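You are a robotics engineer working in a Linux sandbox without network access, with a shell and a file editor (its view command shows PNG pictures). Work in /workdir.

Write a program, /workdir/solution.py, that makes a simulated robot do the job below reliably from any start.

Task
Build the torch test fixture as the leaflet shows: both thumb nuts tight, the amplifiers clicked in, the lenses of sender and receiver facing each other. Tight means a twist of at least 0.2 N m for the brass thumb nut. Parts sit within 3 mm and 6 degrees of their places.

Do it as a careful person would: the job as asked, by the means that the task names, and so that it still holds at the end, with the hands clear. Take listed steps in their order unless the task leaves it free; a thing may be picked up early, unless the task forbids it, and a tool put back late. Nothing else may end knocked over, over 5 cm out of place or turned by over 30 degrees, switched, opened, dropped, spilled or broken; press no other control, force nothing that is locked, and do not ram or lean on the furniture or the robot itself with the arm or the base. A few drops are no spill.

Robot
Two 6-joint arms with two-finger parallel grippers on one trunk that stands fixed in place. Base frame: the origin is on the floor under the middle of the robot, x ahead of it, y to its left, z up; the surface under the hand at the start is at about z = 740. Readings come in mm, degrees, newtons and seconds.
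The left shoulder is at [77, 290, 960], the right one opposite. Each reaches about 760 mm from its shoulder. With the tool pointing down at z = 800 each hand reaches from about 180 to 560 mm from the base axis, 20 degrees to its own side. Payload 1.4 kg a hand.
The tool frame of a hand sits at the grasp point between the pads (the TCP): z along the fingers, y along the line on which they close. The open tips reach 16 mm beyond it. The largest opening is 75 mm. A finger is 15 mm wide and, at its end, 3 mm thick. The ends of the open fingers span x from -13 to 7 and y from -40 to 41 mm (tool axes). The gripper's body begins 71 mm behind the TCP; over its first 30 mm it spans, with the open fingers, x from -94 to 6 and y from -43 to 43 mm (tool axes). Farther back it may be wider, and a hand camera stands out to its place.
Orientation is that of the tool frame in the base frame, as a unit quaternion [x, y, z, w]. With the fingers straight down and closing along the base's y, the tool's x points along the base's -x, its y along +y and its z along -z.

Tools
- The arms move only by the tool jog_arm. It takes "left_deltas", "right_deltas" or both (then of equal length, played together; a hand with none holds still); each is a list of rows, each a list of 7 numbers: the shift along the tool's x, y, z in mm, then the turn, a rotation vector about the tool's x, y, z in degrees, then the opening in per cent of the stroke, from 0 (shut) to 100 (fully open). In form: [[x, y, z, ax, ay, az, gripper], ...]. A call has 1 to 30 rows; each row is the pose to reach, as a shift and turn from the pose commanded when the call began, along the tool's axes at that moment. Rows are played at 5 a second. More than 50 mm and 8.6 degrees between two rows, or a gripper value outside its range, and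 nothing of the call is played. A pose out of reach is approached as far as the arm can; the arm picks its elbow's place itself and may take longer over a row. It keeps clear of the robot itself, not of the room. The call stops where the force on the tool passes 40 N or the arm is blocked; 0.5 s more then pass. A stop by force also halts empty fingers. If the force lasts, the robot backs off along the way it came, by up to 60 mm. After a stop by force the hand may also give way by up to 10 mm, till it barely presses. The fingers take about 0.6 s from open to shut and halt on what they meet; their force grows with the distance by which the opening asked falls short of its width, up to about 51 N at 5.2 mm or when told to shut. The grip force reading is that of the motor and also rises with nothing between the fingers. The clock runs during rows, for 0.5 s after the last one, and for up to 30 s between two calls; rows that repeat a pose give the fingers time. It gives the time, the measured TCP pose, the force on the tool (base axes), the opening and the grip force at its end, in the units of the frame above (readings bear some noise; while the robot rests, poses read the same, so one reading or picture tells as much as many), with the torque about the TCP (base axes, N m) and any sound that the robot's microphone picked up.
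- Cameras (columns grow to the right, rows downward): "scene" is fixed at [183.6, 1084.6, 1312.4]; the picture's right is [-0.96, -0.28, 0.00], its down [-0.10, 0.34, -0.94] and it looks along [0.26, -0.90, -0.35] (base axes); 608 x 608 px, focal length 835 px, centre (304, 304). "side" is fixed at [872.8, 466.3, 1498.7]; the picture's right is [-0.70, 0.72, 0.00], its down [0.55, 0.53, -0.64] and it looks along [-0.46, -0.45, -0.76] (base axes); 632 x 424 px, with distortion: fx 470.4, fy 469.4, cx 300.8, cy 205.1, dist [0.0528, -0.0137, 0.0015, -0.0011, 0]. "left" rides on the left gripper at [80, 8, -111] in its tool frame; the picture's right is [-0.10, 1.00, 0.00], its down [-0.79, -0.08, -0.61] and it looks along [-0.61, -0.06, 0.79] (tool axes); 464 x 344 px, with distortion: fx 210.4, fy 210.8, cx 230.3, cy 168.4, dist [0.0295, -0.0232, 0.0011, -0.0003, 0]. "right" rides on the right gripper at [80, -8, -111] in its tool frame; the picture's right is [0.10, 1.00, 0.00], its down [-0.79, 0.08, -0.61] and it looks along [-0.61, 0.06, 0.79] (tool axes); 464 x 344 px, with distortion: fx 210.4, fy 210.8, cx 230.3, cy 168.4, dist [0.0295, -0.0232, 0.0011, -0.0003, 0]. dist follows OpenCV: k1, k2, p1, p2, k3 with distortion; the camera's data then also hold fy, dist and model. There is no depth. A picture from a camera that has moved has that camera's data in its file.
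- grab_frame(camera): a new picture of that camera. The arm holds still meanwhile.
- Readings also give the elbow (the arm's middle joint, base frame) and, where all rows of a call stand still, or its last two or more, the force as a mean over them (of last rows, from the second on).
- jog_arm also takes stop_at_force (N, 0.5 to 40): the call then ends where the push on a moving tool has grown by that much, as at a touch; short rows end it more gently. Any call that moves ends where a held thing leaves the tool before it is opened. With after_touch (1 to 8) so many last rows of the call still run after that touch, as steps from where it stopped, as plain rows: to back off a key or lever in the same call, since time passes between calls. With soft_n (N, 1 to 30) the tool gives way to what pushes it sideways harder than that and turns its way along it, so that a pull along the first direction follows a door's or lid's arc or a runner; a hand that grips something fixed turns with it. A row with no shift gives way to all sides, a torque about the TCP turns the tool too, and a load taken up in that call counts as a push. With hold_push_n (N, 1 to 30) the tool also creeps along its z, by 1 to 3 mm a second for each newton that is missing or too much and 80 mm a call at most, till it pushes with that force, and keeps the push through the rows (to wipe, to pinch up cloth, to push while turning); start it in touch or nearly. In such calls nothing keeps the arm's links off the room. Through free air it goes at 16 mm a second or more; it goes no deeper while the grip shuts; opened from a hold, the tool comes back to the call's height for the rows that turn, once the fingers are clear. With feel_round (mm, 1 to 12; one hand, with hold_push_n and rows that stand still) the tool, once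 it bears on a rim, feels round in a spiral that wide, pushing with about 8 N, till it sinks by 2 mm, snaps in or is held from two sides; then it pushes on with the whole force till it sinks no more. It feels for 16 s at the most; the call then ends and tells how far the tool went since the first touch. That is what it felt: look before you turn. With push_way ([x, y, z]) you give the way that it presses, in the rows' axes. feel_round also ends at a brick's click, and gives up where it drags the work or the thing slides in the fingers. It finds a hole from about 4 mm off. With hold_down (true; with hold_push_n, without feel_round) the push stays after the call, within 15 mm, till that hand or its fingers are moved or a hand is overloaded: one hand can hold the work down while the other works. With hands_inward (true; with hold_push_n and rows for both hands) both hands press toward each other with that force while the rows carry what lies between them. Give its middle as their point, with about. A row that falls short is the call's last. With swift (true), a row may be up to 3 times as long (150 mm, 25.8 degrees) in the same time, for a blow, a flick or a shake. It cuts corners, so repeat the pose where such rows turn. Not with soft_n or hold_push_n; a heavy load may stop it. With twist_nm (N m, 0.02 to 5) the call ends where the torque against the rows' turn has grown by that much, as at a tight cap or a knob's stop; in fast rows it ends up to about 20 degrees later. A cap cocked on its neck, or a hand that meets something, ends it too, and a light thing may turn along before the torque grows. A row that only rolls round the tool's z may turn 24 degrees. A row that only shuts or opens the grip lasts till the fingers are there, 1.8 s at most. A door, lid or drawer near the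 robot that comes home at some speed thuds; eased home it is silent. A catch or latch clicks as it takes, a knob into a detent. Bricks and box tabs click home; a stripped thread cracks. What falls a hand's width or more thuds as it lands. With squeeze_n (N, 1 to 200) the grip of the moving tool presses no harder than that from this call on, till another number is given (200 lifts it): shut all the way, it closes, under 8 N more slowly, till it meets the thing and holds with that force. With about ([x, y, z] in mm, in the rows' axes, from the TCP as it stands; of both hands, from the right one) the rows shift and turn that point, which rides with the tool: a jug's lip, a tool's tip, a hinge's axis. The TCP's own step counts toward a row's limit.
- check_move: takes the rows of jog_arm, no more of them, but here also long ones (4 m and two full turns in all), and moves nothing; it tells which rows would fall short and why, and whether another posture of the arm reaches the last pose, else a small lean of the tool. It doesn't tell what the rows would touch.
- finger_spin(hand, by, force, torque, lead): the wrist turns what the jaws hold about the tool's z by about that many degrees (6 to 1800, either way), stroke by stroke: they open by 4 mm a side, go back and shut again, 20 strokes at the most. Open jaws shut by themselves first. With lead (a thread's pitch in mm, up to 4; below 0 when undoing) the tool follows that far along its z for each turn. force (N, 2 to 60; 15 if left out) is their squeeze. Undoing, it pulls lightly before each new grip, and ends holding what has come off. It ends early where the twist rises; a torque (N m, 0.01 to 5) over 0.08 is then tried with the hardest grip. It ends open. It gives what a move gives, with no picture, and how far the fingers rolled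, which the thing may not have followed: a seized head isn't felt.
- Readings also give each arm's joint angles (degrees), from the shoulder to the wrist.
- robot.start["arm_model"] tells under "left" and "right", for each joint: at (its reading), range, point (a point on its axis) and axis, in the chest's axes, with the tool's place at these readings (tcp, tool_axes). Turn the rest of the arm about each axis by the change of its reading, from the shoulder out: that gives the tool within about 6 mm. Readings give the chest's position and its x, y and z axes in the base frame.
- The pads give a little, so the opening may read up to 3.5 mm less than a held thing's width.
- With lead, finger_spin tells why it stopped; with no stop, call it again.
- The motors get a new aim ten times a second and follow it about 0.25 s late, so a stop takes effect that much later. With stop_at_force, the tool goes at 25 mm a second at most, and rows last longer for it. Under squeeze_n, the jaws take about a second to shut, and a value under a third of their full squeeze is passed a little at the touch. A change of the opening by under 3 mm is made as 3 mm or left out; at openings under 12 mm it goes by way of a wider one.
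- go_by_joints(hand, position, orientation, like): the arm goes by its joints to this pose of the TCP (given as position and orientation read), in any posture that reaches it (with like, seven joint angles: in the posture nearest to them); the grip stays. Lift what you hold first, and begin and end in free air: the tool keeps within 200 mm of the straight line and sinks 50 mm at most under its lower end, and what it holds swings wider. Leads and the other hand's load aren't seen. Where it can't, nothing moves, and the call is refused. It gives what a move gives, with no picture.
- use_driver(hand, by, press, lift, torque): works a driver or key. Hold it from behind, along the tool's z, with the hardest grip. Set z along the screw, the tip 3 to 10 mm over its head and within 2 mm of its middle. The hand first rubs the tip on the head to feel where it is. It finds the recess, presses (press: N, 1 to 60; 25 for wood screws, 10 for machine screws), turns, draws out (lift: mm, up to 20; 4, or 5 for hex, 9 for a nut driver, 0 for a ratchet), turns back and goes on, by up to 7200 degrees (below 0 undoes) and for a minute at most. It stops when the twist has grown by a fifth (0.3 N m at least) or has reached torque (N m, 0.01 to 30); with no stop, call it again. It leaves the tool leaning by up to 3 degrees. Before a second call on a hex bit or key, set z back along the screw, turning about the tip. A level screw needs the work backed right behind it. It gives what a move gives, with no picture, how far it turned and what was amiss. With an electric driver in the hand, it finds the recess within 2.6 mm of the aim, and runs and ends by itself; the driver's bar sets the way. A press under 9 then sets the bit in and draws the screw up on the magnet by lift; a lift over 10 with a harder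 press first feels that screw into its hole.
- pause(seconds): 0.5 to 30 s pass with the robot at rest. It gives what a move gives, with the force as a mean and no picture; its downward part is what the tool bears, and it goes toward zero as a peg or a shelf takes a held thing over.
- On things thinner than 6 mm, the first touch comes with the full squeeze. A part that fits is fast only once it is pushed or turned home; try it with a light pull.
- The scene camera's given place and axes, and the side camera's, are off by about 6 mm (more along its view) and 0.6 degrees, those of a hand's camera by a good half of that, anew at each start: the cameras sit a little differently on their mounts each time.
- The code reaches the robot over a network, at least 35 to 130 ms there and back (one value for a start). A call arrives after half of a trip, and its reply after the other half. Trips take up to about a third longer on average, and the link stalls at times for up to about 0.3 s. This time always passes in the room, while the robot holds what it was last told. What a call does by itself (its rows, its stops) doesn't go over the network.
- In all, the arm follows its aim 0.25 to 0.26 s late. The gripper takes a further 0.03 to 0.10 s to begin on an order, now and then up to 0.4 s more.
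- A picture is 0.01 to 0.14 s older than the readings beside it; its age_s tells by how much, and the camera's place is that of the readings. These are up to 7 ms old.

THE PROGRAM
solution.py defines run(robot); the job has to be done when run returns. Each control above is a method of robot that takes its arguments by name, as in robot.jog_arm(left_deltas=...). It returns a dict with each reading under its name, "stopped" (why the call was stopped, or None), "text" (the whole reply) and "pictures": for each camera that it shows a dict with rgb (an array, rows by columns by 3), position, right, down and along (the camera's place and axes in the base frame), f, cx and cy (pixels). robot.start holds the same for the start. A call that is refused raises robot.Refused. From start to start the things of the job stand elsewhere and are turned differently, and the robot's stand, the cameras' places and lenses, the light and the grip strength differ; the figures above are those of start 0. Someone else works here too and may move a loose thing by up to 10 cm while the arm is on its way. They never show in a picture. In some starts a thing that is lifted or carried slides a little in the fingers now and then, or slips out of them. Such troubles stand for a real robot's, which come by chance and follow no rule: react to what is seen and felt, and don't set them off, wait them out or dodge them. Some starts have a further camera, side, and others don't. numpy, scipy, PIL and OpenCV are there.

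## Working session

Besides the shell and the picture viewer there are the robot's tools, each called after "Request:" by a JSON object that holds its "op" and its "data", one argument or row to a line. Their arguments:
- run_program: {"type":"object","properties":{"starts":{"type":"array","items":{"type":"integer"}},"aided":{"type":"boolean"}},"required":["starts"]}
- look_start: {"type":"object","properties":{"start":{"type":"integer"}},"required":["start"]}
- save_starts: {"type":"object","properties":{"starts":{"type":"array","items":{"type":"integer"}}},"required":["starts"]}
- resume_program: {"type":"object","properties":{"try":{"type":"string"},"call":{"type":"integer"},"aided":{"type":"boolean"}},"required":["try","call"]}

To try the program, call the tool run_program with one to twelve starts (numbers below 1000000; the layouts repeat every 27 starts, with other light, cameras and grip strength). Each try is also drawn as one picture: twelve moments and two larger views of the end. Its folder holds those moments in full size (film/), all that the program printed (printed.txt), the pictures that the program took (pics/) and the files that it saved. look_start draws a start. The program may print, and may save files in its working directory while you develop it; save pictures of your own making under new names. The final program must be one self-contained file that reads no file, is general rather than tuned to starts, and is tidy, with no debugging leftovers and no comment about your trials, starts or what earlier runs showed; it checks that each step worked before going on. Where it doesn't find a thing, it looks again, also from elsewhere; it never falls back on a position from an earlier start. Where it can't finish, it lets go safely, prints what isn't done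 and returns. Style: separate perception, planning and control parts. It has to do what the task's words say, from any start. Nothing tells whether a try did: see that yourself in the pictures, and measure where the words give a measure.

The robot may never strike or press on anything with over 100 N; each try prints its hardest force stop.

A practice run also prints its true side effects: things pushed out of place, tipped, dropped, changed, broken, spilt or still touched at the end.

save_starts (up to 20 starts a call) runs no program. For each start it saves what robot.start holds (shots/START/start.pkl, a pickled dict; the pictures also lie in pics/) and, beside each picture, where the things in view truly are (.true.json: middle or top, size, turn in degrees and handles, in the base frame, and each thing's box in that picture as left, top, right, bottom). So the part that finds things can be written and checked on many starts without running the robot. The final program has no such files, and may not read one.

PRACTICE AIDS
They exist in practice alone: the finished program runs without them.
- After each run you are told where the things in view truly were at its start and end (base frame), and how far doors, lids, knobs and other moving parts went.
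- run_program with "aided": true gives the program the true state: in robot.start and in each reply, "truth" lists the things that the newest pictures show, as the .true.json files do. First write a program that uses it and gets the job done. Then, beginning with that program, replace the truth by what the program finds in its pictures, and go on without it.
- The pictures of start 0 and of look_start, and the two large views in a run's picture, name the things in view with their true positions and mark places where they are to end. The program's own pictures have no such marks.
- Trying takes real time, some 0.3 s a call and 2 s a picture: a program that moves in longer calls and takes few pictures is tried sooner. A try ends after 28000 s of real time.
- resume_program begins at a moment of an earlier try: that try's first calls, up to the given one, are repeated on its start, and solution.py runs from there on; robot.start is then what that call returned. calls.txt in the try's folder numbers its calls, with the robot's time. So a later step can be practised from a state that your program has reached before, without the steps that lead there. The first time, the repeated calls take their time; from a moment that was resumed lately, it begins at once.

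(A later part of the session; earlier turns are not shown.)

```bash
cd /workdir && cat src/e_find.py src/f_eyes.py
```

```text
# ----------------------------------------------------------------------------
# Perception: finding parts, the leaflet and the cloths
# ----------------------------------------------------------------------------
TINTS = dict(red=(7, 9, 0.42), orange=(21, 11, 0.38), brass=(42, 12, 0.33), yellow=(58, 14, 0.2),
             green=(114, 32, 0.14), blue=(222, 18, 0.22))  # hue, its spread, least saturation
PALLORS = dict(glass=(45, 0.06), steel=(91, 0.06), white=(121, 0.25))  # window in pixels, least brightness over the mat
FLOORS = [MATERIAL[name] for name in ("table", "mat", "base", "cradle", "room")]
CLEAR_LEAD, SURE_BELIEF, FAIR_BELIEF, LEAST_BELIEF = 10.0, 1.02, 0.82, 0.62
BENCH_AREA = np.array([(-250.0, -420.0), (230.0, 410.0)])


def ramp(values, zero, one):
    return np.clip((values - zero) / (one - zero), -1, 1)


def backdrop_of(view, scene):
    """The material that the known things put at each pixel."""
    pixels = np.mgrid[0:view.height:2, 0:view.width:2][::-1] + 0.5
    index = scene.cast(view.eye, view.rays(pixels.reshape(2, -1).T))[1].reshape(pixels.shape[1:])
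    return np.kron(np.where(index < 0, MATERIAL["room"], scene.material[index]), np.ones((2, 2), int))[
           :view.height, :view.width]


def excess(values, mask, window, unit_size):
    """By how much values exceed their median nearby, within a mask."""
    if not mask.any():
        return values * 0
    level = (values - np.median(values[mask])) / unit_size + 128
    return (level - cv2.medianBlur(np.where(mask, np.clip(level, 0, 255), 128).astype(np.uint8), window)) * unit_size


def likeness(view, backdrop, material):
    """How much each pixel looks like a material, from -1 to 1; 0 where the view cannot tell."""
    image = cv2.GaussianBlur(view.image, (0, 0), 0.6) + 1
    hue, saturation, value = cv2.split(cv2.cvtColor(image, cv2.COLOR_RGB2HSV))
    if material in TINTS:
        middle, spread, least = TINTS[material]
        like = np.minimum(ramp(np.abs((hue - middle + 180) % 360 - 180), spread, 0.6 * spread),
                          ramp(saturation, least, 1.25 * least))
    elif material == "plate":
        like = ramp(value, 90, 75)
    else:
        mat, table = (cv2.erode(np.uint8(backdrop == MATERIAL[name]) * view.free, np.ones((3, 3))) > 0
                      for name in ("mat", "table"))
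        blueness = cv2.GaussianBlur(np.log(image[..., 2] / image[..., 0]), (0, 0), 1.0)
        window, least = PALLORS[material]
        like = (mat * ramp(excess(np.log(value), mat, window, 0.005), least, least + 0.08)
                + table * ramp(excess(blueness, table, 121, 0.002), 0.022, 0.045)) * (saturation < 0.25) * (value > 90)
        like = np.maximum(like, -0.3) if material == "steel" else like
    alike = [MATERIAL[name] for name in (material, "paper") + ("cloth",) * (material in ("red", "blue"))]
    mute = np.isin(backdrop, alike) | (like < 0) & ~np.isin(backdrop, FLOORS) | (view.free == 0)
    return np.where(mute, 0, like).astype(np.float32)


def sharpest(views, point, count):
    """The views that show a point largest."""
    showing = [view for view in views if view.shows(view.project(point), 6) and view.depth(point) > 40]
    return sorted(showing, key=lambda view: np.linalg.norm(point - view.eye) / view.focal[0])[:count]


def ground_near(scene, centre, reach):
    """A function that gives the height of the known things under points within reach of a centre."""
    firm = scene[~np.isin(scene.material, [MATERIAL[name] for name in ("room", "paper", "cloth")])]
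    steps = np.arange(-reach, reach + 2, 2.0)
    rays = unit(np.stack(np.meshgrid(steps, steps, [-1e5], indexing="ij"), -1).reshape(-1, 3))
    heights = TABLE_TOP + np.maximum(1e5 + firm.cast(np.r_[centre[:2], TABLE_TOP + 1e5], rays)[0] * rays[:, 2], 0)

    def height(points):
        cells = np.clip(np.round((points[..., :2] - centre[:2] + reach) / 2), 0, len(steps) - 1).astype(int)
        return heights[cells[..., 0] * len(steps) + cells[..., 1]]
    return height


def dropped(kind, poses, height):
    """The poses raised or lowered until the part touches what is under it."""
    points = apply(poses, kind.shape.skin(5) * 0.97)
    rise = np.max(height(points) - points[..., 2], -1) + 0.03 * np.max(poses[:, None, 2, 3] - points[..., 2], -1)
    return shifted(poses, np.outer(rise, EZ))


def label_contrast(views, place):
    """How much darker an amplifier's upper line of print is than the lower one, summed over the views."""
    total = 0.0
    for view in views:
        sight = unit(apply(inverse(place), view.eye))
        band = np.mgrid[7:8, -15:15.1:1.5, 2:7.1:1].reshape(3, -1).T * (np.sign(sight[0]), 1, 1)
        pixels = view.project(apply(place, np.array([band, band * (1, 1, -1)])))
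        if abs(sight[0]) > 0.4 and view.shows(pixels).all():
            upper, lower = view.sample(pixels).mean((1, 2))
            total += np.clip(np.log(lower / upper), -0.1, 0.1)
    return total


def righted(kind, place):
    """The level pose nearest to a given one."""
    axis, steepest = place[:3, 2], place[:3, np.argmax(np.abs(place[2, :3]))]
    lying = kind.is_round and abs(axis[2]) < 0.7
    righting = swing(axis, axis * (1, 1, 0)) if lying else swing(steepest * np.sign(steepest[2]), EZ)
    return pose(place[:3, 3], righting @ place[:3, :3])


def levelled(kind, place, scene):
    """The pose near a given one in which a part rests level on flat ground; None if there is none."""
    level = righted(kind, place)
    ground = ground_near(scene, place[:3, 3], kind.radius + 4)(apply(level, np.r_[[np.zeros(3)], 0.85 * kind.skin]))
    rise, lean = ground.max() - kind.shape.at(level).lowest(), np.linalg.norm(twist_between(place, level))
    return shifted(level, rise * EZ) if ground[0] > ground.max() - 0.5 and abs(rise) < 8 and lean < 12 else None


def resting_fit(kind, views, place, others, seated=False):
    """A fit near a pose: level on the ground or in a seat, unless the views clearly show the part leaning."""
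    free = align(views, kind.shape, place, doubt_of(2, 5), others, (4, 2.5, 1.5))
    level = righted(kind, place) if seated else levelled(kind, place, others)
    if level is None:
        return free
    doubt = doubt_of((1, 1, 2.5) if seated else (2, 2, 0.1), (0.1, 0.1, 5))
    flat = align(views, kind.shape, level, doubt, others, (4, 2.5, 1.5))
    return flat if flat.merit > free.merit - 0.12 * free.seen - 3 else free


def best_look_alike(kind, views, place, others, favour=0.0, seated=False):
    """The best fit among a favoured pose and those that are easily mistaken for it, and its lead over the next."""
    rivals = place @ kind.look_alikes
    if len(rivals) > 3:
        rivals = sorted(rivals, key=lambda p: -align(views, kind.shape, p, doubt_of(0.5, 1), others, [1.5]).merit)[:3]
    fits = [resting_fit(kind, views, p, others, seated) for p in [place, *rivals]]
    merits = [fit.merit + (200 * label_contrast(views, fit.pose) if kind is AMPLIFIER else 0) for fit in fits]
    merits[0] += favour
    return fits[np.argmax(merits)], np.diff(np.sort(merits + [-np.inf]))[-1]


@dataclass
class Sighting:
    """A fit, the views it rests on, how convincing it is, and its lead over poses that look alike."""
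    fit: Fit
    views: list
    belief: float
    lead: float


class Finder:
    """Searches views for a kind of part among the things that are known."""

    def __init__(self, views, scene, kind):
        self.views, self.scene, self.kind = views, scene, kind
        self.materials = [kind.colour] + ["steel"] * (kind is GAUGE)
        self.maps = {}
        for view in views:
            backdrop = backdrop_of(view, scene)
            self.maps.update({(view, name): likeness(view, backdrop, name) for name in self.materials})

    def support(self, views, material, points):
        """How well the views agree that there is a material at each point."""
        votes = np.array([view.sample(pixels, self.maps[view, material]) * view.shows(pixels) * (view.depth(points) > 40)
                          for view, pixels in ((view, view.project(points)) for view in views)])
        return votes.sum(0) / (np.abs(votes).sum(0) + 0.7)

    def proposals(self, area, count):
        """The likeliest places in an area, from patches of the part's colour that stand out from their surroundings."""
        levels = [749.0, 757.0, 768.0, 782.0, 800.0] + [830.0] * (self.kind is GAUGE)
        grid = np.stack(np.meshgrid(np.arange(*area[:, 0], 4.0), np.arange(*area[:, 1], 4.0), levels, indexing="ij"), -1)
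        support = self.support(self.views, self.kind.colour, grid)
        size = np.median(self.kind.shape.half[self.kind.shape.material == MATERIAL[self.kind.colour]][0]) / 4
        merit = cv2.GaussianBlur(support, (0, 0), 0.45 * size)
        merit -= 0.6 * cv2.morphologyEx(merit + 1, cv2.MORPH_OPEN, np.ones((int(4 * size) + 7,) * 2))
        points = []
        while len(points) < count and merit.max() > -0.25:
            points.append(grid[np.unravel_index(np.argmax(merit), merit.shape)])
            merit[np.linalg.norm((grid - points[-1])[..., :2], axis=-1) < 0.6 * self.kind.radius + 8] = -np.inf
        return points

    def colour_score(self, views, poses):
        """How well each pose puts the part's surface on its colour, and the air round it off that colour."""
        scores = []
        for material in self.materials:
            solids = self.kind.shape[self.kind.shape.material == MATERIAL[material]]
            inside, outside = (self.support(views, material, apply(poses, solids.grown(by).skin())) for by in (-1.5, 5))
            scores.append(inside.mean(1) - 0.3 * np.maximum(outside, 0).mean(1))
        return np.average(scores, 0, [1, 0.5][:len(scores)])

    def belief(self, views, fit):
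        """How convincing a fit is by its colours and edges; 1 is good, and the pale parts are allowed for."""
        return self.colour_score(views, fit.pose[None])[0] + fit.share + 0.25 * (self.kind in (POST, GAUGE))

    def rough_poses(self, views, point):
        """For each way that the part can rest, the pose near a point that best matches the colours."""
        kind, random = self.kind, np.random.default_rng(0)
        height = ground_near(self.scene, point, 1.6 * kind.radius + 16)
        found = []
        for rest in kind.rests[:1] if len(kind.look_alikes) > 3 else kind.rests:
            best = np.zeros((1, 5))
            for count, scatter in ((420, (*[2 + 0.2 * kind.radius] * 2, 9, 9, 200)), (200, (2.5, 2.5, 6, 6, 10)),
                                   (200, (1.3, 1.3, 4, 4, 5))):
                draws = best[np.arange(count) % len(best)] + scatter * random.normal(size=(count, 5))
                draws[::2, 2:4] = 0
                rotations = turn(draws[:, 2:] * (1, 1, 0)) @ about(2, draws[:, 4]) @ rest
                poses = dropped(kind, pose(point + draws[:, :3] * (1, 1, 0) - rotations @ kind.patch, rotations), height)
                scores = self.colour_score(views, poses) - 0.00017 * kind.radius * np.linalg.norm(draws[:, 2:4], axis=1)
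                best = draws[np.argsort(-scores)[:10]]
            found.append((scores.max(), poses[np.argmax(scores)]))
        top = max(score for score, _ in found)
        return [place for score, place in found if score > max(top - 0.25, 0)]

    def examine(self, point):
        """The best sighting of the part near a point; None if there is nothing like it."""
        views = sharpest(self.views, point, 6)
        fits = [align(views, self.kind.shape, place, doubt_of(3, 120 / self.kind.radius), self.scene, (6, 4, 2.5, 1.5))
                for place in (self.rough_poses(views, point) if views else [])]
        return self.examine_pose(views, max(fits, key=lambda fit: fit.merit).pose) if fits else None

    def examine_pose(self, views, place):
        fit, lead = best_look_alike(self.kind, views, place, self.scene)
        return Sighting(fit, views, self.belief(views, fit), lead)

    def search(self, area, count=4):
        """Sightings of the part in an area, the most convincing first."""
        sightings = []
        if self.kind is PLATE:
            sightings.append(self.examine_pose(sharpest(self.views, PLATE_ON_CRADLES[:3, 3], 6), PLATE_ON_CRADLES))
        for point in [] if sightings and sightings[0].fit.share > 0.5 else self.proposals(area, count):
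            sightings += filter(None, [self.examine(point)])
            if sightings and sightings[-1].belief > 1.3:
                break
        return sorted(sightings, key=lambda sighting: -sighting.belief)


def find_cloths(views):
    """Low blocks for the large coloured patches beyond the mat's ends."""
    xs, ys = np.arange(-245, 300, 10.0), np.arange(-595, 600, 10.0)
    grid = np.stack(np.meshgrid(xs, ys, [TABLE_TOP + 10], indexing="ij"), -1)[:, :, 0]
    votes = np.zeros(grid.shape[:2])
    for view in views:
        pixels = view.project(grid)
        colour = view.sample(pixels)
        votes += np.where(colour.min(2) < 0.72 * colour.max(2), 1, -1) * view.shows(pixels) * (view.depth(grid) > 40)
    patches = cv2.morphologyEx(cv2.medianBlur(np.uint8(votes > 0), 5), cv2.MORPH_OPEN, np.ones((5, 5)))
    ends = np.diff(np.pad(patches[1::3].astype(int), ((0, 0), (1, 1))))
    return [box(xs[3 * row + 1], (ys[first] + ys[last - 1]) / 2, 30, ys[last - 1] - ys[first], TABLE_TOP, 772, "cloth")
            for (row, first), (_, last) in zip(np.argwhere(ends > 0), np.argwhere(ends < 0)) if last > first + 1]


def leaflet_pose(x, yaw):
    return pose((x, 0, TABLE_TOP), about(2, yaw) @ about(1, LEAFLET_LEAN))


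def find_leaflet(views):
    """The leaflet behind the mat, as the leaning plane on which the views show the same print."""
    def agreement(place, step):
        across = np.arange(-400, 401, step)
        grid = apply(place, np.stack(np.meshgrid([0], across, np.arange(15, 200, step)), -1).reshape(-1, 3))
        details = []
        for view, grey in zip(views, greys):
            pixels = view.project(grid).reshape(len(across), -1, 2)
            facing = unit(view.eye - grid) @ place[:3, 0] < -0.3
            shown = np.uint8(view.shows(pixels) & (facing & (view.depth(grid) > 60)).reshape(len(across), -1))
            patch = view.sample(pixels, grey)
            detail = np.clip(cv2.GaussianBlur(patch, (0, 0), 0.8) - cv2.GaussianBlur(patch, (0, 0), 2.5), -0.08, 0.08)
            details.append(detail * cv2.erode(shown, np.ones((5, 5))))
        columns = np.sum(np.sum(details, 0) ** 2 - np.sum(np.square(details), 0), 1) * step ** 2
        return across, columns

    greys = [cv2.GaussianBlur(np.log(view.image.mean(2) + 5), (0, 0), 1.2) for view in views]
    best = np.array([180.0, 0.0])
    for step, xs, yaws in ((8.0, range(-80, 81, 8), range(-20, 21, 4)), (4.0, range(-9, 10, 3), range(-3, 4))):
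        best = max(best + list(itertools.product(xs, yaws)), key=lambda c: agreement(leaflet_pose(*c), step)[1].sum())
    across, columns = agreement(leaflet_pose(*best), 4.0)
    printed = np.convolve(np.minimum(columns, 0.3 * np.percentile(columns, 85)), np.ones(int(LEAFLET_WIDTH / 4) - 10), "same")
    middle = np.mean(across[printed > 0.97 * printed.max()])
    return box(4, middle, 12, LEAFLET_WIDTH + 20, 0, LEAFLET_HEIGHT, "paper").at(leaflet_pose(*best))
# ----------------------------------------------------------------------------
# Perception: the bench, the cameras and the parts in their pictures
# ----------------------------------------------------------------------------
@dataclass(eq=False)
class Part:
    """One part: where it was last seen and how surely, the views that show it there, and its seat once it is in."""
    kind: Kind
    pose: np.ndarray = None
    views: list = field(default_factory=list)
    belief: float = 0.0
    lead: float = 0.0
    lost: bool = True
    seat: Seat = None
    fastened: bool = False

    @property
    def position(self):
        return self.pose[:3, 3]

    def accept(self, sighting):
        self.pose, self.views, self.lost = sighting.fit.pose, sighting.views, False
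        self.belief, self.lead = sighting.belief, sighting.lead

    def lose(self):
        self.views, self.lead, self.lost, self.seat, self.fastened = [], 0.0, True, None, False


class Bench:
    """All that is known to stand on the table. The base lies loose on the mat, so it has a pose of its own."""

    def __init__(self):
        self.base, self.obstacles = pose(), []
        self.parts = [Part(kind) for kind, count in STOCK.items() for _ in range(count)]

    def landmarks(self):
        return MAT + BASE.at(self.base)

    def surroundings(self, *without):
        return union([TABLE, WALL, CRADLES, STUDS.at(self.base)] + self.obstacles
                     + [part.kind.shape.at(part.pose) for part in self.parts if not part.lost and part not in without])

    def shape(self, *without):
        return self.landmarks() + self.surroundings(*without)

    def occupant(self, seat):
        return next((part for part in self.parts if seat and part.seat is seat), None)

    def goal(self, seat):
        """Where a seat is now, given how its host has come to sit."""
        goal, host = self.base @ seat.pose, self.occupant(seat.host)
        return shifted(goal, (host.position - apply(self.base, seat.host.centre)) * (1, 1, 0)) if host else goal

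    def move_base(self, base):
        for part in self.parts:
            if part.seat:
                part.pose = base @ inverse(self.base) @ part.pose
        self.base = base


class Eyes:
    """Takes pictures, finds from the fixture in them where each camera stands, and fits the parts to them."""

    def __init__(self, robot, bench, arms):
        self.robot, self.bench, self.arms = robot, bench, {arm.hand: arm for arm in arms}
        self.balances, self.fixed = {}, {}

    def find_fixture(self):
        """The fixture's pose in the base frame, from the cameras of the room; None if they do not show it."""
        views = {camera: View(self.robot.grab_frame(camera=camera)["pictures"][camera])
                 for camera in sorted(set(self.robot.start["pictures"]) - set(self.arms))}
        for view in views.values():
            fits = []
            for x, y in itertools.product(range(360, 670, 50), range(-140, 170, 50)):
                view.pose = shifted(view.given, (-x, -y, 0))
                fits.append(locate_camera(view, MAT + BASE, TABLE, doubt_of((22, 22, 8), (0.5, 0.5, 0.7))))
            best = max(fits, key=lambda fit: fit.share)
            if best.share > 0.3:
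                fixture = pose(apply(view.given @ inverse(best.pose), EZ * BASE_TOP) * (1, 1, 0))
                self.fixed = {camera: (inverse(fixture) @ v.given, doubt_of(12, 0.7)) for camera, v in views.items()}
                return fixture
        return None

    def hide_arms(self, view):
        for arm in self.arms.values():
            centres = apply(arm.tool, gripper_balls(arm.hand, arm.opening))
            for piece in range(3 if view.camera == arm.hand else 4):
                view.free[silhouette(view, centres[PIECES == piece], RADII[PIECES == piece], 1.2) > 100] = 0
            if view.camera != arm.hand:
                joints = apply(arm.calibration.stand, chain(arm.q)[0])
                for k in range(4):
                    view.free[silhouette(view, joints[k:k + 2], np.array([48.0, 48.0]), 0) > 100] = 0

    def grab(self, camera):
        """A new picture, placed where its camera is believed to stand."""
        arm = self.arms.get(camera)
        if arm:
            arm.settle()
        view = View(self.robot.grab_frame(camera=camera)["pictures"][camera], self.balances.get(camera, np.ones(3)))
        view.camera = camera
        if arm:
            view.posture = arm.q, arm.heading
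            view.pose = arm.calibration.camera(*view.posture)
        else:
            view.pose, view.doubt = self.fixed[camera]
        self.hide_arms(view)
        return view

    def locate(self, view, calibration=None, doubt=None):
        """Corrects a view's pose by the landmarks in it, and returns their fit."""
        if calibration:
            view.pose = calibration.camera(*view.posture)
            view.doubt = calibration.doubt(*view.posture) + (0 if doubt is None else doubt)
        landmarks, others = self.bench.landmarks(), self.bench.surroundings()
        fit = locate_camera(view, landmarks, others, view.doubt)
        if calibration and fit.share < 0.7 and fit.expected > 40:
            wider = locate_camera(view, landmarks, others, view.doubt + doubt_of(3, 0.8))
            if wider.seen > 1.1 * fit.seen + 5:
                fit, view.doubt = wider, view.doubt + doubt_of(3, 0.8)
        view.located = fit.share > 0.35 and fit.seen > 25
        if view.located:
            view.pose, view.doubt = fit.pose, np.linalg.inv(np.linalg.inv(view.doubt) + fit.information)
        return fit

    def look(self, camera):
        view = self.grab(camera)
        if camera in self.arms:
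            calibration = self.arms[camera].calibration
            fit = self.locate(view, calibration)
            if view.located:
                calibration.learn(*view.posture, fit)
        return view

    def look_round(self, arm):
        """Views from a hand and from the cameras of the room, with the base's place brought up to date."""
        views = [self.look(camera) for camera in self.fixed]
        self.track_base(views)
        return [self.look(arm.hand)] + views

    def balance(self, views):
        """Evens out a camera's colour cast by the grey of the mat."""
        gains = [mat_balance(view, self.bench.shape()) for view in views]
        gains = [gain for gain in gains if gain is not None]
        self.balances[views[0].camera] = np.median(gains, 0) if gains else np.ones(3)
        for view in views:
            view.set_balance(self.balances[views[0].camera])

    def calibrate_room_cameras(self):
        views = [self.grab(camera) for camera in self.fixed]
        for view in views:
            self.locate(view)
            self.fixed[view.camera] = view.pose, view.doubt
            self.balance([view])
            if not view.located:
                del self.fixed[view.camera]
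        return [view for view in views if view.located]

    def calibrate(self, arm, views):
        """Learns an arm's errors from its first views; as one view may mislead, the clearest each get to go first."""
        def learn(order, guide=None):
            calibration, merit = copy.deepcopy(arm.calibration), 0.0
            for view in order:
                fit = self.locate(view, guide or calibration, doubt_of(1.5, 0.3))
                if view.located:
                    calibration.learn(*view.posture, fit)
                    merit += fit.merit
            return merit, calibration

        views = sorted(views, key=lambda view: -self.locate(view, arm.calibration).merit)
        guide = max((learn(views[k:] + views[:k]) for k in range(3)), key=lambda result: result[0])[1]
        calibration = learn(views, guide)[1]
        mount = find_mount(arm.hand, views, calibration.first_mount, arm.opening)
        if mount is None or sum(view.located for view in views) < 0.6 * len(views):
            return False
        arm.calibration, calibration.camera_in_tool = calibration, mount
        self.balance(views)
        return True

    def track_base(self, views):
        """Follows the base where the cameras of the room show that it has slid."""
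        views = [view.taken_as_exact() for view in views]
        bench, others = self.bench, MAT + self.bench.surroundings()
        if not views:
            return
        fit = align(views, BASE, bench.base, doubt_of((3, 3, 0.01), (0.01, 0.01, 1.5)), others, (3, 2, 1.2))
        if fit.share < 0.3 and fit.expected > 80:
            doubt = doubt_of((40, 40, 0.01), (0.01, 0.01, 6))
            fit = max([fit] + [align(views, BASE, bench.base, doubt, others, (4, 2, 1.2), start)
                               for start in search(views[0], BASE, bench.base, doubt, others, 60)], key=lambda f: f.merit)
        slide = twist_between(bench.base, fit.pose)
        if fit.share > 0.3 and slide @ fit.information @ slide > 25 and np.abs(slide * (1, 1, 0, 0, 0, 2.4)).max() > 0.8:
            bench.move_base(fit.pose)

    def sight(self, part, views):
        """A sighting of a part in new views, near where it was; its earlier views count too if it has not moved."""
        kind, others = part.kind, self.bench.shape(part)
        views = sharpest(views, part.position, len(views))
        if not views:
            return None
        finder = Finder(views, others, kind)
        fit = resting_fit(kind, views, part.pose, others, bool(part.seat))
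        belief = finder.belief(views, fit)
        other = finder.examine(apply(part.pose, kind.patch)) if belief < SURE_BELIEF else None
        if other and other.belief > belief + 0.2:
            return other
        if np.linalg.norm(fit.pose[:3, 3] - part.position) < 3:
            views = views + sharpest(part.views, part.position, 4)
        fit, lead = best_look_alike(kind, views, fit.pose, others, min(part.lead, CLEAR_LEAD / 2), bool(part.seat))
        return Sighting(fit, views, max(belief, finder.belief(finder.views, fit)), lead)

    def sight_held(self, arm, views):
        """How the held part sits in the hand, by the hand's view (the first) and others; None if they do not show it."""
        part, others = arm.held, self.bench.shape(arm.held)
        tool = views[0].pose @ inverse(arm.calibration.camera_in_tool)
        views = [views[0].taken_as_exact()] + views[1:]
        grip, axes = tool @ pose(PAD_CENTRE), tool[:3, :3]
        shape = part.kind.shape.at(inverse(pose(PAD_CENTRE)) @ arm.in_hand)
        fit = align(views, shape, grip, doubt_of((1.5, 0.5, 1.5), (0.7, 2.5, 0.7), axes), others, creases=True)
        slid = doubt_of((4, 0.6, 4), (1, 12, 1), axes)
        starts = search(views[0], shape, grip, slid, others, 25)
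        other = max((align(views, shape, grip, slid, others, (4, 2.5, 1.5), start, creases=True) for start in starts),
                    key=lambda f: f.merit)
        fit = other if other.merit > fit.merit + 8 + 0.25 * abs(fit.merit) else fit
        if fit.share < (0.08 if part.kind is POST else 0.2):
            return None
        return inverse(tool) @ fit.pose @ inverse(pose(PAD_CENTRE)) @ arm.in_hand
```

```bash
cd /workdir && cat src/g_plan.py src/i_workplace.py src/k_job.py
```

```text
# ----------------------------------------------------------------------------
# Planning: grasps, regrasps and ways through the air
# ----------------------------------------------------------------------------
FINGER_ROOM, HOVER, MOVE_COST = 12.0, 30.0, 1.5
TALLEST_LOOSE = 845.0
LOWEST_BALLS = [0, 3, 40, 43, 80, 84, 85, 89, 98]


def ball_gaps(hand, tools, openings, scene, enough=12.0):
    """The room between the scene and each ball of the gripper at each pose, as far as it is less than enough."""
    centres, gaps = apply(tools, gripper_balls(hand, openings)), np.empty((len(tools), len(RADII)))
    for balls in (RADII < 20, RADII >= 20):
        gaps[:, balls] = scene.distance(centres[:, balls], enough + RADII[balls].max()) - RADII[balls]
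    return np.minimum(gaps, enough)


def tilt_of(tools):
    return angle_between(tools[..., :3, 2], -EZ)


def way_out(tools):
    """The steepest direction in which open fingers slide off a part."""
    return unit(EZ - tools[..., :3, 1] * tools[..., 2:3, 1])


def posture_costs(arm, tools):
    """How awkward each tool pose is for an arm: inf where it is out of reach."""
    q = arm.calibration.rough_joints(tools)
    room = np.minimum(joint_room(q), joint_room(arm.calibration.rough_joints(shifted(tools, HOVER * EZ))) + 2)
    reach_left = UPPER_ARM * FOREARM / (UPPER_ARM + FOREARM) * (1 - np.cos(np.radians(q[..., 2] - ELBOW_BEND)))
    cost = (0.5 * (tilt_of(tools) / 45) ** 2 + 0.6 * np.clip(1 - room / 16, 0, 1) ** 2 + 0.1 * (q[..., 5] / 100) ** 2
            + 1.3 * np.exp(-reach_left / 13))
    return np.where(room > 2.5, cost, np.inf)


@dataclass(eq=False)
class Spot:
    """A pose of a part, with the cost of holding it there by each hand, symmetry and grasp."""
    pose: np.ndarray
    tools: np.ndarray
    costs: np.ndarray
    checked: bool = False

    def tool(self, hand, grasp):
        return self.tools[np.argmin(self.costs[hand, :, grasp]), grasp]


class GraspPlanner:
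    """Finds the cheapest chain of grasps that takes a part to a seat, by way of rests on the mat if need be.

    If a hand holds the part, its grasp comes first among all, and is allowed a tighter fit."""

    def __init__(self, arms, bench, part, last_resorts=False):
        self.arms, self.bench, self.kind = arms, bench, part.kind
        usable = (self.kind.penalties < LAST_RESORT) | last_resorts
        self.grasps, self.penalties = self.kind.grasps[usable], self.kind.penalties[usable]
        self.widths, self.allowances = self.kind.widths[usable], np.zeros(usable.sum())
        for arm in arms:
            if arm.held is part:
                self.grasps, self.penalties = np.r_[[inverse(arm.in_hand)], self.grasps], np.r_[0, self.penalties]
                self.widths, self.allowances = np.r_[arm.opening - 3, self.widths], np.r_[2.0, self.allowances]
        self.openings, scene = np.minimum(self.widths + FINGER_ROOM, 74), bench.shape(part)
        is_floor = np.isin(scene.material, (MATERIAL["table"], MATERIAL["mat"]))
        self.floor, self.things = scene[is_floor], scene[~is_floor]

    def spot(self, place, floor=TABLE_TOP):
        """Rates all grasps at a pose by reach, by their height over a level floor and by how the weight twists them."""
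        tools = place @ self.kind.symmetries[:, None] @ self.grasps
        costs = np.full((len(self.arms),) + tools.shape[:2], np.inf)
        symmetry, grasp = np.nonzero(tools[..., 2, 2] < -0.42)
        balls = apply(tools[symmetry, grasp], gripper_balls("left", self.openings)[:, LOWEST_BALLS][grasp])
        gaps = balls[..., 2] - RADII[LOWEST_BALLS] - floor - np.where(FINGERS[LOWEST_BALLS], 0, 3)
        clear = gaps.min(1, initial=50) + self.allowances[grasp] > 0
        symmetry, grasp = symmetry[clear], grasp[clear]
        held = tools[symmetry, grasp]
        levers = np.sum(np.cross(place[:3, 3] - (held @ pose(PAD_CENTRE))[:, :3, 3], EZ) * held[:, :3, 1], 1)
        for cost, arm in zip(costs, self.arms):
            cost[symmetry, grasp] = (posture_costs(arm, held) + self.penalties[grasp] / 2
                                     + (levers * self.kind.weight / 70) ** 2)
        return Spot(place, tools, costs)

    def check(self, spot):
        """Adds what the things round a spot cost to its grasps."""
        for cost, arm in zip(spot.costs, self.arms):
            symmetry, grasp = np.nonzero(np.isfinite(cost))
            tools, openings = spot.tools[symmetry, grasp], self.openings[grasp]
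            floor = ball_gaps(arm.hand, tools, openings, self.floor) - np.where(FINGERS, 0, 4)
            things = ball_gaps(arm.hand, tools, openings, self.things, 16.0) - np.where(FINGERS, 0.5, 4)
            aslant = (np.abs(tools[:, 2, 1]) > 0.15) & (things.min(1, initial=50) > -2)
            leaving = shifted(tools[aslant], 20 * way_out(tools[aslant]))
            things[aslant] = np.minimum(things[aslant], ball_gaps(arm.hand, leaving, openings[aslant], self.things))
            floor, things = floor.min(1, initial=50), things.min(1, initial=50)
            cost[symmetry, grasp] += np.where(np.minimum(floor, things) + self.allowances[grasp] > 0, 0.3 * np.exp(
                -np.maximum(floor, 0) / 1.5) + 1.2 * np.exp(-np.maximum(things, 0) / 3), np.inf)
        spot.checked = True

    def rests(self):
        """Spots on clear stretches of the mat, for each way up and each heading of the part."""
        points = np.mgrid[-170:51:20, -260:261:20, MAT_TOP + 12:MAT_TOP + 13].reshape(3, -1).T
        room, spots = self.things.distance(points, 90.0), []
        merit = np.where(room > np.linalg.norm(self.kind.skin[:, :2], axis=1).max() + 14, room, -np.inf)
        between = np.mean([arm.calibration.stand[:3, 3] for arm in self.arms], 0) + 340 * EX
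        merit = merit - 0.15 * np.linalg.norm((points - between)[:, :2], axis=1)
        for _ in range(4):
            point = points[np.argmax(merit)]
            if not np.isfinite(merit.max()):
                break
            merit[np.linalg.norm(points - point, axis=1) < 85] = -np.inf
            for rest in self.kind.rests:
                upright = abs(rest[2, 2]) > 0.9
                height = MAT_TOP - self.kind.shape.at(pose(rotation=rest)).lowest()
                for yaw in [0] if upright and self.kind.is_round else range(0, 360, 20):
                    place = pose((*point[:2], height), about(2, yaw) @ rest)
                    if self.things.distance(apply(place, self.kind.skin)).min() > 8:
                        spots.append(self.spot(place, MAT_TOP))
                        spots[-1].costs += 0.4 * (self.kind.is_round and not upright)
        return spots

    def chain(self, start, spots):
        """The cheapest way from a start on to spots[0], as (cost, [(hand, grasp, spot)])."""
        while True:
            costs = np.array([spot.costs.min(1).ravel() for spot in spots])
            to_go, following = costs[0] + MOVE_COST, np.zeros(costs.shape[1], int)
            for _ in range(3):
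                via = costs + (costs + to_go).min(1)[:, None] + MOVE_COST
                following, to_go = np.where(via.min(0) < to_go, via.argmin(0), following), np.minimum(to_go, via.min(0))
            here, moves = start.costs.min(1).ravel(), []
            total = np.min(here + to_go)
            if not np.isfinite(total):
                return total, []
            while not moves or moves[-1][2] is not spots[0]:
                held = np.argmin(here + to_go)
                moves.append((*divmod(held, len(self.grasps)), spots[following[held]]))
                here = costs[following[held]]
            unchecked = {spot for spot in [start] + [move[2] for move in moves] if not spot.checked}
            if not unchecked:
                return total, moves
            for spot in unchecked:
                self.check(spot)

    def route(self, start, seat):
        """The cost and the moves from a start to a seat, and the seat's spot."""
        goal = self.spot(self.bench.goal(seat))
        goal.costs += np.maximum(tilt_of(goal.tools) - seat.steepest, 0) / 4
        cost, moves = self.chain(start, [goal])
        if cost > 2 * MOVE_COST + 1:
            cost, moves = self.chain(start, [goal] + self.rests())
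        return cost, moves, goal


@dataclass
class Pick:
    """The first grasp of a part on the way to its seat, and the cost of the whole way."""
    cost: float
    arm: object
    tool: np.ndarray
    width: float


def plan_pick(arms, bench, part, seat):
    for last_resorts in (False, True):
        planner = GraspPlanner(arms, bench, part, last_resorts)
        start = planner.spot(part.pose)
        cost, moves, _ = planner.route(start, seat)
        if moves:
            hand, grasp, _ = moves[0]
            return Pick(cost, arms[hand], start.tool(hand, grasp), planner.widths[grasp])
    return None


def plan_place(arms, bench, arm, seat):
    """The pose to take a held part to next, and whether that is its seat; None if there is no way on."""
    for last_resorts in (False, True):
        planner = GraspPlanner(arms, bench, arm.held, last_resorts)
        start = Spot(None, None, np.full((len(arms), 1, len(planner.grasps)), np.inf), checked=True)
        start.costs[arms.index(arm), 0, 0] = 0
        _, moves, goal = planner.route(start, seat)
        if moves:
            hand, grasp, spot = moves[0]
            return spot.tool(hand, grasp) @ arm.in_hand, spot is goal
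    return None


def plan_rest(bench, arm):
    """A pose on the mat in which the held part can be left; None if there is none."""
    planner = GraspPlanner([arm], bench, arm.held)
    for spot in sorted(planner.rests(), key=lambda spot: spot.costs[0, :, 0].min())[:20]:
        planner.check(spot)
        if np.isfinite(spot.costs[0, :, 0].min()):
            return spot.tool(0, 0) @ arm.in_hand
    return None


def plan_stroke(arms, bench, nut):
    """The arm, the grasp, and the first and last heading of the longest easy stroke that turns a nut clockwise."""
    planner, best = GraspPlanner(arms, bench, nut), (0, None)
    spot = planner.spot(nut.pose)
    planner.check(spot)
    count = len(NUT.symmetries)
    for arm, costs in zip(arms, spot.costs):
        for length in range(2, 14):
            stretches = np.mean([np.roll(costs, k, 0) for k in range(length + 1)], 0)
            first, grasp = np.unravel_index(np.argmin(stretches), stretches.shape)
            merit = np.log(length) + 3 - stretches[first, grasp]
            if merit > best[0]:
                best = merit, (arm, planner.grasps[grasp], first * 360 / count, (first - length) * 360 / count)
    return best[1]


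def easing(steps):
    """Shares of a way, one a row, that speed up and slow down smoothly and take about so many rows at top speed."""
    count = int(steps) + 2
    speed = np.minimum(np.minimum(np.arange(count) + 0.5, count - np.arange(count) - 0.7), 1.5)
    return np.cumsum(speed) / speed.sum()


def eased(start, end, step):
    """Postures from start to end, one a row; step is the top speed in mm."""
    tools = tool_at(np.linspace(start, end, 5))
    twists = twist_between(tools[:-1], tools[1:])
    length = max(np.linalg.norm(twists[:, :3], axis=1).sum(), 5.5 * np.linalg.norm(twists[:, 3:], axis=1).sum())
    return start + np.outer(easing(length / step), end - start)


def way_room(arm, postures, scene, opening=None):
    """The least room between the scene and the gripper, with what it holds, at each posture."""
    tools = arm.calibration.tool(postures, 0)
    room = ball_gaps(arm.hand, tools, np.full(len(tools), opening or arm.opening), scene, 32.0).min(1)
    if arm.held:
        room = np.minimum(room, scene.distance(apply(tools @ arm.in_hand, arm.held.kind.skin)).min(1))
    return room


def plan_hover(arm, tool, scene, opening=None, least=20):
    """The posture least far off a tool pose that gives the hand room, if it can be with the elbow as at that pose."""
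    final, postures = arm.calibration.joints(tool, 0), []
    for height in range(least, least + 111, 8):
        target = shifted(tool, height * EZ + (0 if arm.held else min(height, 30) * (way_out(tool) - EZ)))
        q = arm.posture_for(target, free=LIGHT_JOINTS, weights=(1, 1, 1, 0.1, 0.1, 0.1), start=final)
        if np.linalg.norm(twist_between(arm.calibration.tool(q, 0), target)) > 3.5:
            q = arm.posture_for(target, start=final)
        postures.append((way_room(arm, q[None], scene, opening)[0] - 0.04 * height, q))
        if postures[-1][0] > 11:
            break
    return max(postures, key=lambda posture: posture[0])[1]


def plan_way(arm, goal, scene, opening=None):
    """Corner postures for a way to a goal posture that keeps clear of the scene; None if there is none.

    On a long way, an empty hand passes over all that may stand loose on the table."""
    ends, best = np.array([arm.q, goal]), (-np.inf, None)
    opening, end_tools = max(opening or 0, arm.opening), tool_at(ends)
    end_room, levels = way_room(arm, ends, scene, opening) - 1, end_tools[:, 2, 3]
    is_long = np.linalg.norm(np.diff(end_tools[:, :2, 3], axis=0)) > 60 and not arm.held
    lowest = max(levels.min(), (TALLEST_LOOSE + 25 - arm.calibration.stand[2, 3]) if is_long else -np.inf)
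    for rise, pull in ((0, 0), (20, 0), (40, 0), (65, 0), (95, 0), (110, 60), (160, 40), (200, 110)):
        tools = shifted(end_tools, np.outer(np.maximum(lowest + rise - levels, 0), EZ)
                        - pull * unit(end_tools[:, :3, 3] * (1, 1, 0)))
        corners = np.array([ends[0], *np.clip(joints_for(tools), JOINT_LOW, JOINT_HIGH), goal])
        postures = np.concatenate([eased(a, b, 9.0) for a, b in zip(corners, corners[1:])])
        away = np.linalg.norm((tool_at(postures)[:, None, :2, 3] - end_tools[:, :2, 3]), axis=2)
        wanted = np.minimum(28, (np.minimum(end_room, 14) + 0.5 * away).min(1))
        room = way_room(arm, postures, scene, opening)
        if np.min(room - wanted) > best[0] and room.min() > min(end_room.min() - 2, 6):
            best = np.min(room - wanted), corners[1:]
        if best[0] > 0:
            break
    return best[1]


def plan_view(arm, point, distance, scene, keep_out, earlier=()):
    """The cost and posture of a clear look at a point, unlike the earlier directions of view; None if there is none."""
    bearing = point - arm.calibration.stand[:3, 3]
    yaw, tilt, stretch = np.mgrid[-105:106:15, -40:51:10, 1:1.7:0.2].reshape(3, -1)
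    rotations = about(2, np.degrees(np.arctan2(bearing[1], bearing[0])) + yaw) @ about(1, -tilt) @ DOWN
    mount = arm.calibration.camera_in_tool
    sights = rotations @ mount[:3, :3] @ unit((0, -0.38, 1))
    tools = pose(point - sights * distance * stretch[:, None] - rotations @ mount[:3, 3], rotations)
    postures, eyes = arm.calibration.rough_joints(tools), apply(tools, mount[None, :3, 3])[:, 0]
    lines = point + (eyes - point)[:, None] * np.linspace(0.25, 1, 12)[:, None]
    good = np.flatnonzero((joint_room(postures) > 6) & (scene.distance(lines).min(1) > 8))
    good = good[way_room(arm, postures[good], keep_out) > 15] if len(good) else good
    if not len(good):
        return np.inf, None
    costs = 3 * (stretch - 1) + ((angle_between(sights, -EZ) - 35) / 35) ** 2 + np.abs(postures - arm.q).max(1) / 300
    for sight in earlier:
        costs += 1.5 * np.exp(-(angle_between(sights, sight) / 30) ** 2)
    best = good[np.argmin(costs[good])]
    return costs[best], postures[best]
# ----------------------------------------------------------------------------
# Control: getting about over the bench and looking for things
# ----------------------------------------------------------------------------
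PARKED = np.array([15.0, -35, 100, 80, 0, 0])
SURVEY = ((-40, 60), (-190, 60), (-190, 200), (-120, 330), (40, 330), (110, 200), (110, 60), (-60, 200))
UNSEEN = box(0, 0, 700, 1100, TABLE_TOP, TALLEST_LOOSE, "room")
LEAFLET_ZONE = box(270, 0, 300, 600, TABLE_TOP, 1000, "room")


class Workplace:
    """The bench, the arms and the eyes together. One arm works at a time, while the other is folded away."""

    def __init__(self, robot):
        self.bench, self.arms = Bench(), [Arm(robot, hand) for hand in HANDS]
        self.arms[0].partner, self.arms[1].partner = self.arms[::-1]
        self.eyes, self.keep_out = Eyes(robot, self.bench, self.arms), [UNSEEN, LEAFLET_ZONE]

    def scene(self, arm):
        """All that an arm has to keep clear of."""
        folded = apply(arm.partner.calibration.stand, tool_at(self.parked(arm.partner))[:3, 3])
        return union([self.bench.shape(arm.held), cylinder(*folded[:2], 220, folded[2] - 30, 1400, "room")] + self.keep_out)

    @staticmethod
    def parked(arm):
        return PARKED * (HANDS[arm.hand], 1, 1, 1, 1, 1)

    def is_parked(self, arm):
        return np.abs(arm.q - self.parked(arm)).max() < 8

    def park(self, arm):
        if not self.is_parked(arm):
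            self.travel(arm, self.parked(arm))

    def travel(self, arm, posture, opening=None):
        self.park(arm.partner)
        corners = plan_way(arm, posture, self.scene(arm), opening)
        if corners is None:
            raise Trouble("there is no clear way")
        arm.glide(corners, 26 if arm.held else 34, opening)

    def withdraw(self, arm):
        """Lifts a hand clear of what is round it."""
        arm.glide([plan_hover(arm, arm.tool, self.scene(arm))], 10)

    def face(self, point, distance, earlier=(), arms=None):
        """Brings a hand's camera to a new view of a point, and returns that arm; None if no view can be had."""
        unseen = [UNSEEN] * any(part.lost and part.kind.radius > 30 for part in self.bench.parts)
        sights, plans = [unit(point - view.eye) for view in earlier if view.camera in HANDS], []
        for arm in arms or self.arms:
            cost, posture = plan_view(arm, point, distance, self.bench.shape(*self.bench.parts),
                                      union([self.scene(arm)] + unseen), sights)
            plans.append((cost + 0.7 * self.is_parked(arm), arm, posture))
        _, arm, posture = min(plans, key=lambda plan: plan[0])
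        if posture is None:
            return None
        self.travel(arm, posture, FULL_OPENING)
        return arm

    def survey(self, arm, take, earlier=()):
        """Views of an arm's half of the bench."""
        views = []
        for x, y in SURVEY:
            point = np.array([x, y * HANDS[arm.hand], MAT_TOP + 15])
            if self.face(point, 255, views[-2:] + sharpest(earlier, point, 2), [arm]):
                views.append(take(arm.hand))
        return views

    def set_up(self):
        """Finds the fixture, learns the errors of arms and cameras, and takes stock of all on the bench."""
        for arm in self.arms:
            arm.glide([self.parked(arm)], 40, FULL_OPENING)
        fixture = self.eyes.find_fixture()
        if fixture is None:
            raise Trouble("the fixture's base is not in sight")
        for arm in self.arms:
            arm.calibration.first_stand = inverse(fixture) @ pose(foot(arm.hand))
        self.bench.obstacles.append(box(65, 0, 200, 880, 700, 855, "room").at(inverse(fixture)))
        views = self.eyes.calibrate_room_cameras()
        for arm in self.arms:
            own = self.survey(arm, self.eyes.grab)
            if not self.eyes.calibrate(arm, own):
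                own += self.survey(arm, self.eyes.grab, own)
                if not self.eyes.calibrate(arm, own):
                    raise Trouble(f"the {arm.hand} hand's camera does not make out the fixture")
            views += own
        self.bench.obstacles += [find_leaflet(views)] + find_cloths(views)
        self.keep_out = []
        for part in self.bench.parts:
            sightings = Finder(views, self.bench.shape(), part.kind).search(BENCH_AREA)
            if sightings and sightings[0].belief > LEAST_BELIEF:
                part.accept(sightings[0])
        for part in self.bench.parts:
            if part.lost or part.belief < SURE_BELIEF and not self.confirm(part):
                self.find(part, views)

    def study(self, part, count):
        """Takes close views of a part from new sides, until it is sure how it lies; False if it is not there."""
        views, sighting = [], None
        for _ in range(count):
            arm = self.face(part.position, 150, views + sharpest(part.views, part.position, 1))
            views += [self.eyes.look(arm.hand)] if arm else []
            sighting = self.eyes.sight(part, views)
            if sighting and sighting.belief > SURE_BELIEF and sighting.lead > CLEAR_LEAD:
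                break
        if sighting and sighting.belief > LEAST_BELIEF:
            part.accept(sighting)
        return bool(sighting) and sighting.belief > LEAST_BELIEF

    def confirm(self, part):
        """Whether a closer look bears out a doubtful sighting."""
        if not self.study(part, 3) or part.belief < FAIR_BELIEF:
            part.lose()
        return not part.lost

    def find(self, part, views=()):
        """Looks for a lost part round where it was last, then all over the bench; False if it is nowhere."""
        def among(views, area):
            for sighting in Finder(views, self.bench.shape(), part.kind).search(area, 5)[:3]:
                if sighting.belief > LEAST_BELIEF - 0.1:
                    part.accept(sighting)
                    if self.confirm(part):
                        return True
            return False

        if views and among(views, BENCH_AREA):
            return True
        if part.pose is not None and not views:
            middle, near = np.r_[part.position[:2], MAT_TOP], []
            for _ in range(3):
                arm = self.face(middle, 260, near)
                near += [self.eyes.look(arm.hand)] if arm else []
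            near += [self.eyes.look(camera) for camera in self.eyes.fixed]
            if among(near, middle[:2] + np.array([[-135], [135]])):
                return True
        views = [view for arm in self.arms for view in self.survey(arm, self.eyes.look, views)]
        self.park(self.arms[1])
        return among(views + [self.eyes.look(camera) for camera in self.eyes.fixed], BENCH_AREA + [[-30], [30]])
# ----------------------------------------------------------------------------
# The job: the leaflet's steps in their order
# ----------------------------------------------------------------------------
ATTEMPTS = 12


class Job:
    def __init__(self, robot):
        self.place, self.seats = Workplace(robot), leaflet_steps()
        self.bench, self.arms, self.hands = self.place.bench, self.place.arms, Hands(self.place)

    def is_done(self, seat):
        part = self.bench.occupant(seat)
        return bool(part) and (part.fastened or seat.kind not in (NUT, AMPLIFIER))

    def choose(self, seat):
        """The loose part that is easiest to get to a seat."""
        def cost(part):
            pick = plan_pick(self.arms, self.bench, part, seat)
            in_the_way = np.linalg.norm((part.position - self.bench.goal(seat)[:3, 3])[:2]) < 25
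            return (pick.cost if pick else 50) - 100 * in_the_way

        loose = [part for part in self.bench.parts if part.kind is seat.kind and not part.seat]
        found = [part for part in loose if not part.lost or self.place.find(part)]
        if not found:
            raise Trouble(f"the {seat.kind.name} is nowhere to be seen")
        return found[0] if len(found) == 1 else min(found, key=cost)

    def work_on(self, seat):
        """Does the next thing that a seat needs."""
        part = self.bench.occupant(seat)
        if part and seat.kind is NUT:
            return self.hands.tighten(part)
        arm = next((arm for arm in self.arms if arm.held), None) or self.hands.pick(self.choose(seat), seat)
        self.hands.deliver(arm, seat)

    def recover(self):
        """Gets the hands clear after trouble, and notes a part that has left the hand."""
        for arm in self.arms:
            if self.place.is_parked(arm):
                continue
            part = arm.held
            if part and arm.opening < 5:
                part.lose()
            if not part or part.lost:
                arm.let_go(min(max(arm.opening + FINGER_ROOM, 30), FULL_OPENING) if arm.grip == 0 else arm.grip)
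            if arm.aim is None:
                arm.take_aim(20)
            self.place.withdraw(arm)

    def build(self):
        attempts, troubled = dict.fromkeys(self.seats, 0), False
        while not all(map(self.is_done, self.seats)):
            seat = next(seat for seat in self.seats if not self.is_done(seat))
            attempts[seat] += 1
            if attempts[seat] > ATTEMPTS:
                raise Trouble(f"the {seat.kind.name} could not be fitted")
            try:
                if troubled:
                    self.recover()
                troubled = False
                self.work_on(seat)
            except Trouble as trouble:
                print("Trying again:", trouble)
                troubled = True

    def finish(self):
        """Leaves nothing in the hands and the hands clear."""
        self.recover()
        for arm in self.arms:
            if arm.held:
                self.hands.put_aside(arm)
        for arm in sorted(self.arms, key=self.place.is_parked):
            self.place.park(arm)


def run(robot):
    job = Job(robot)
    try:
        job.place.set_up()
        job.build()
    except Trouble as trouble:
        print("Stopping:", trouble)
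    try:
        job.finish()
    except Trouble as trouble:
        print("Could not clear away:", trouble)
    missing = [seat.kind.name for seat in job.seats if not job.is_done(seat)]
    print("Not done: " + ", ".join(missing) if missing else "The fixture is built.")
```

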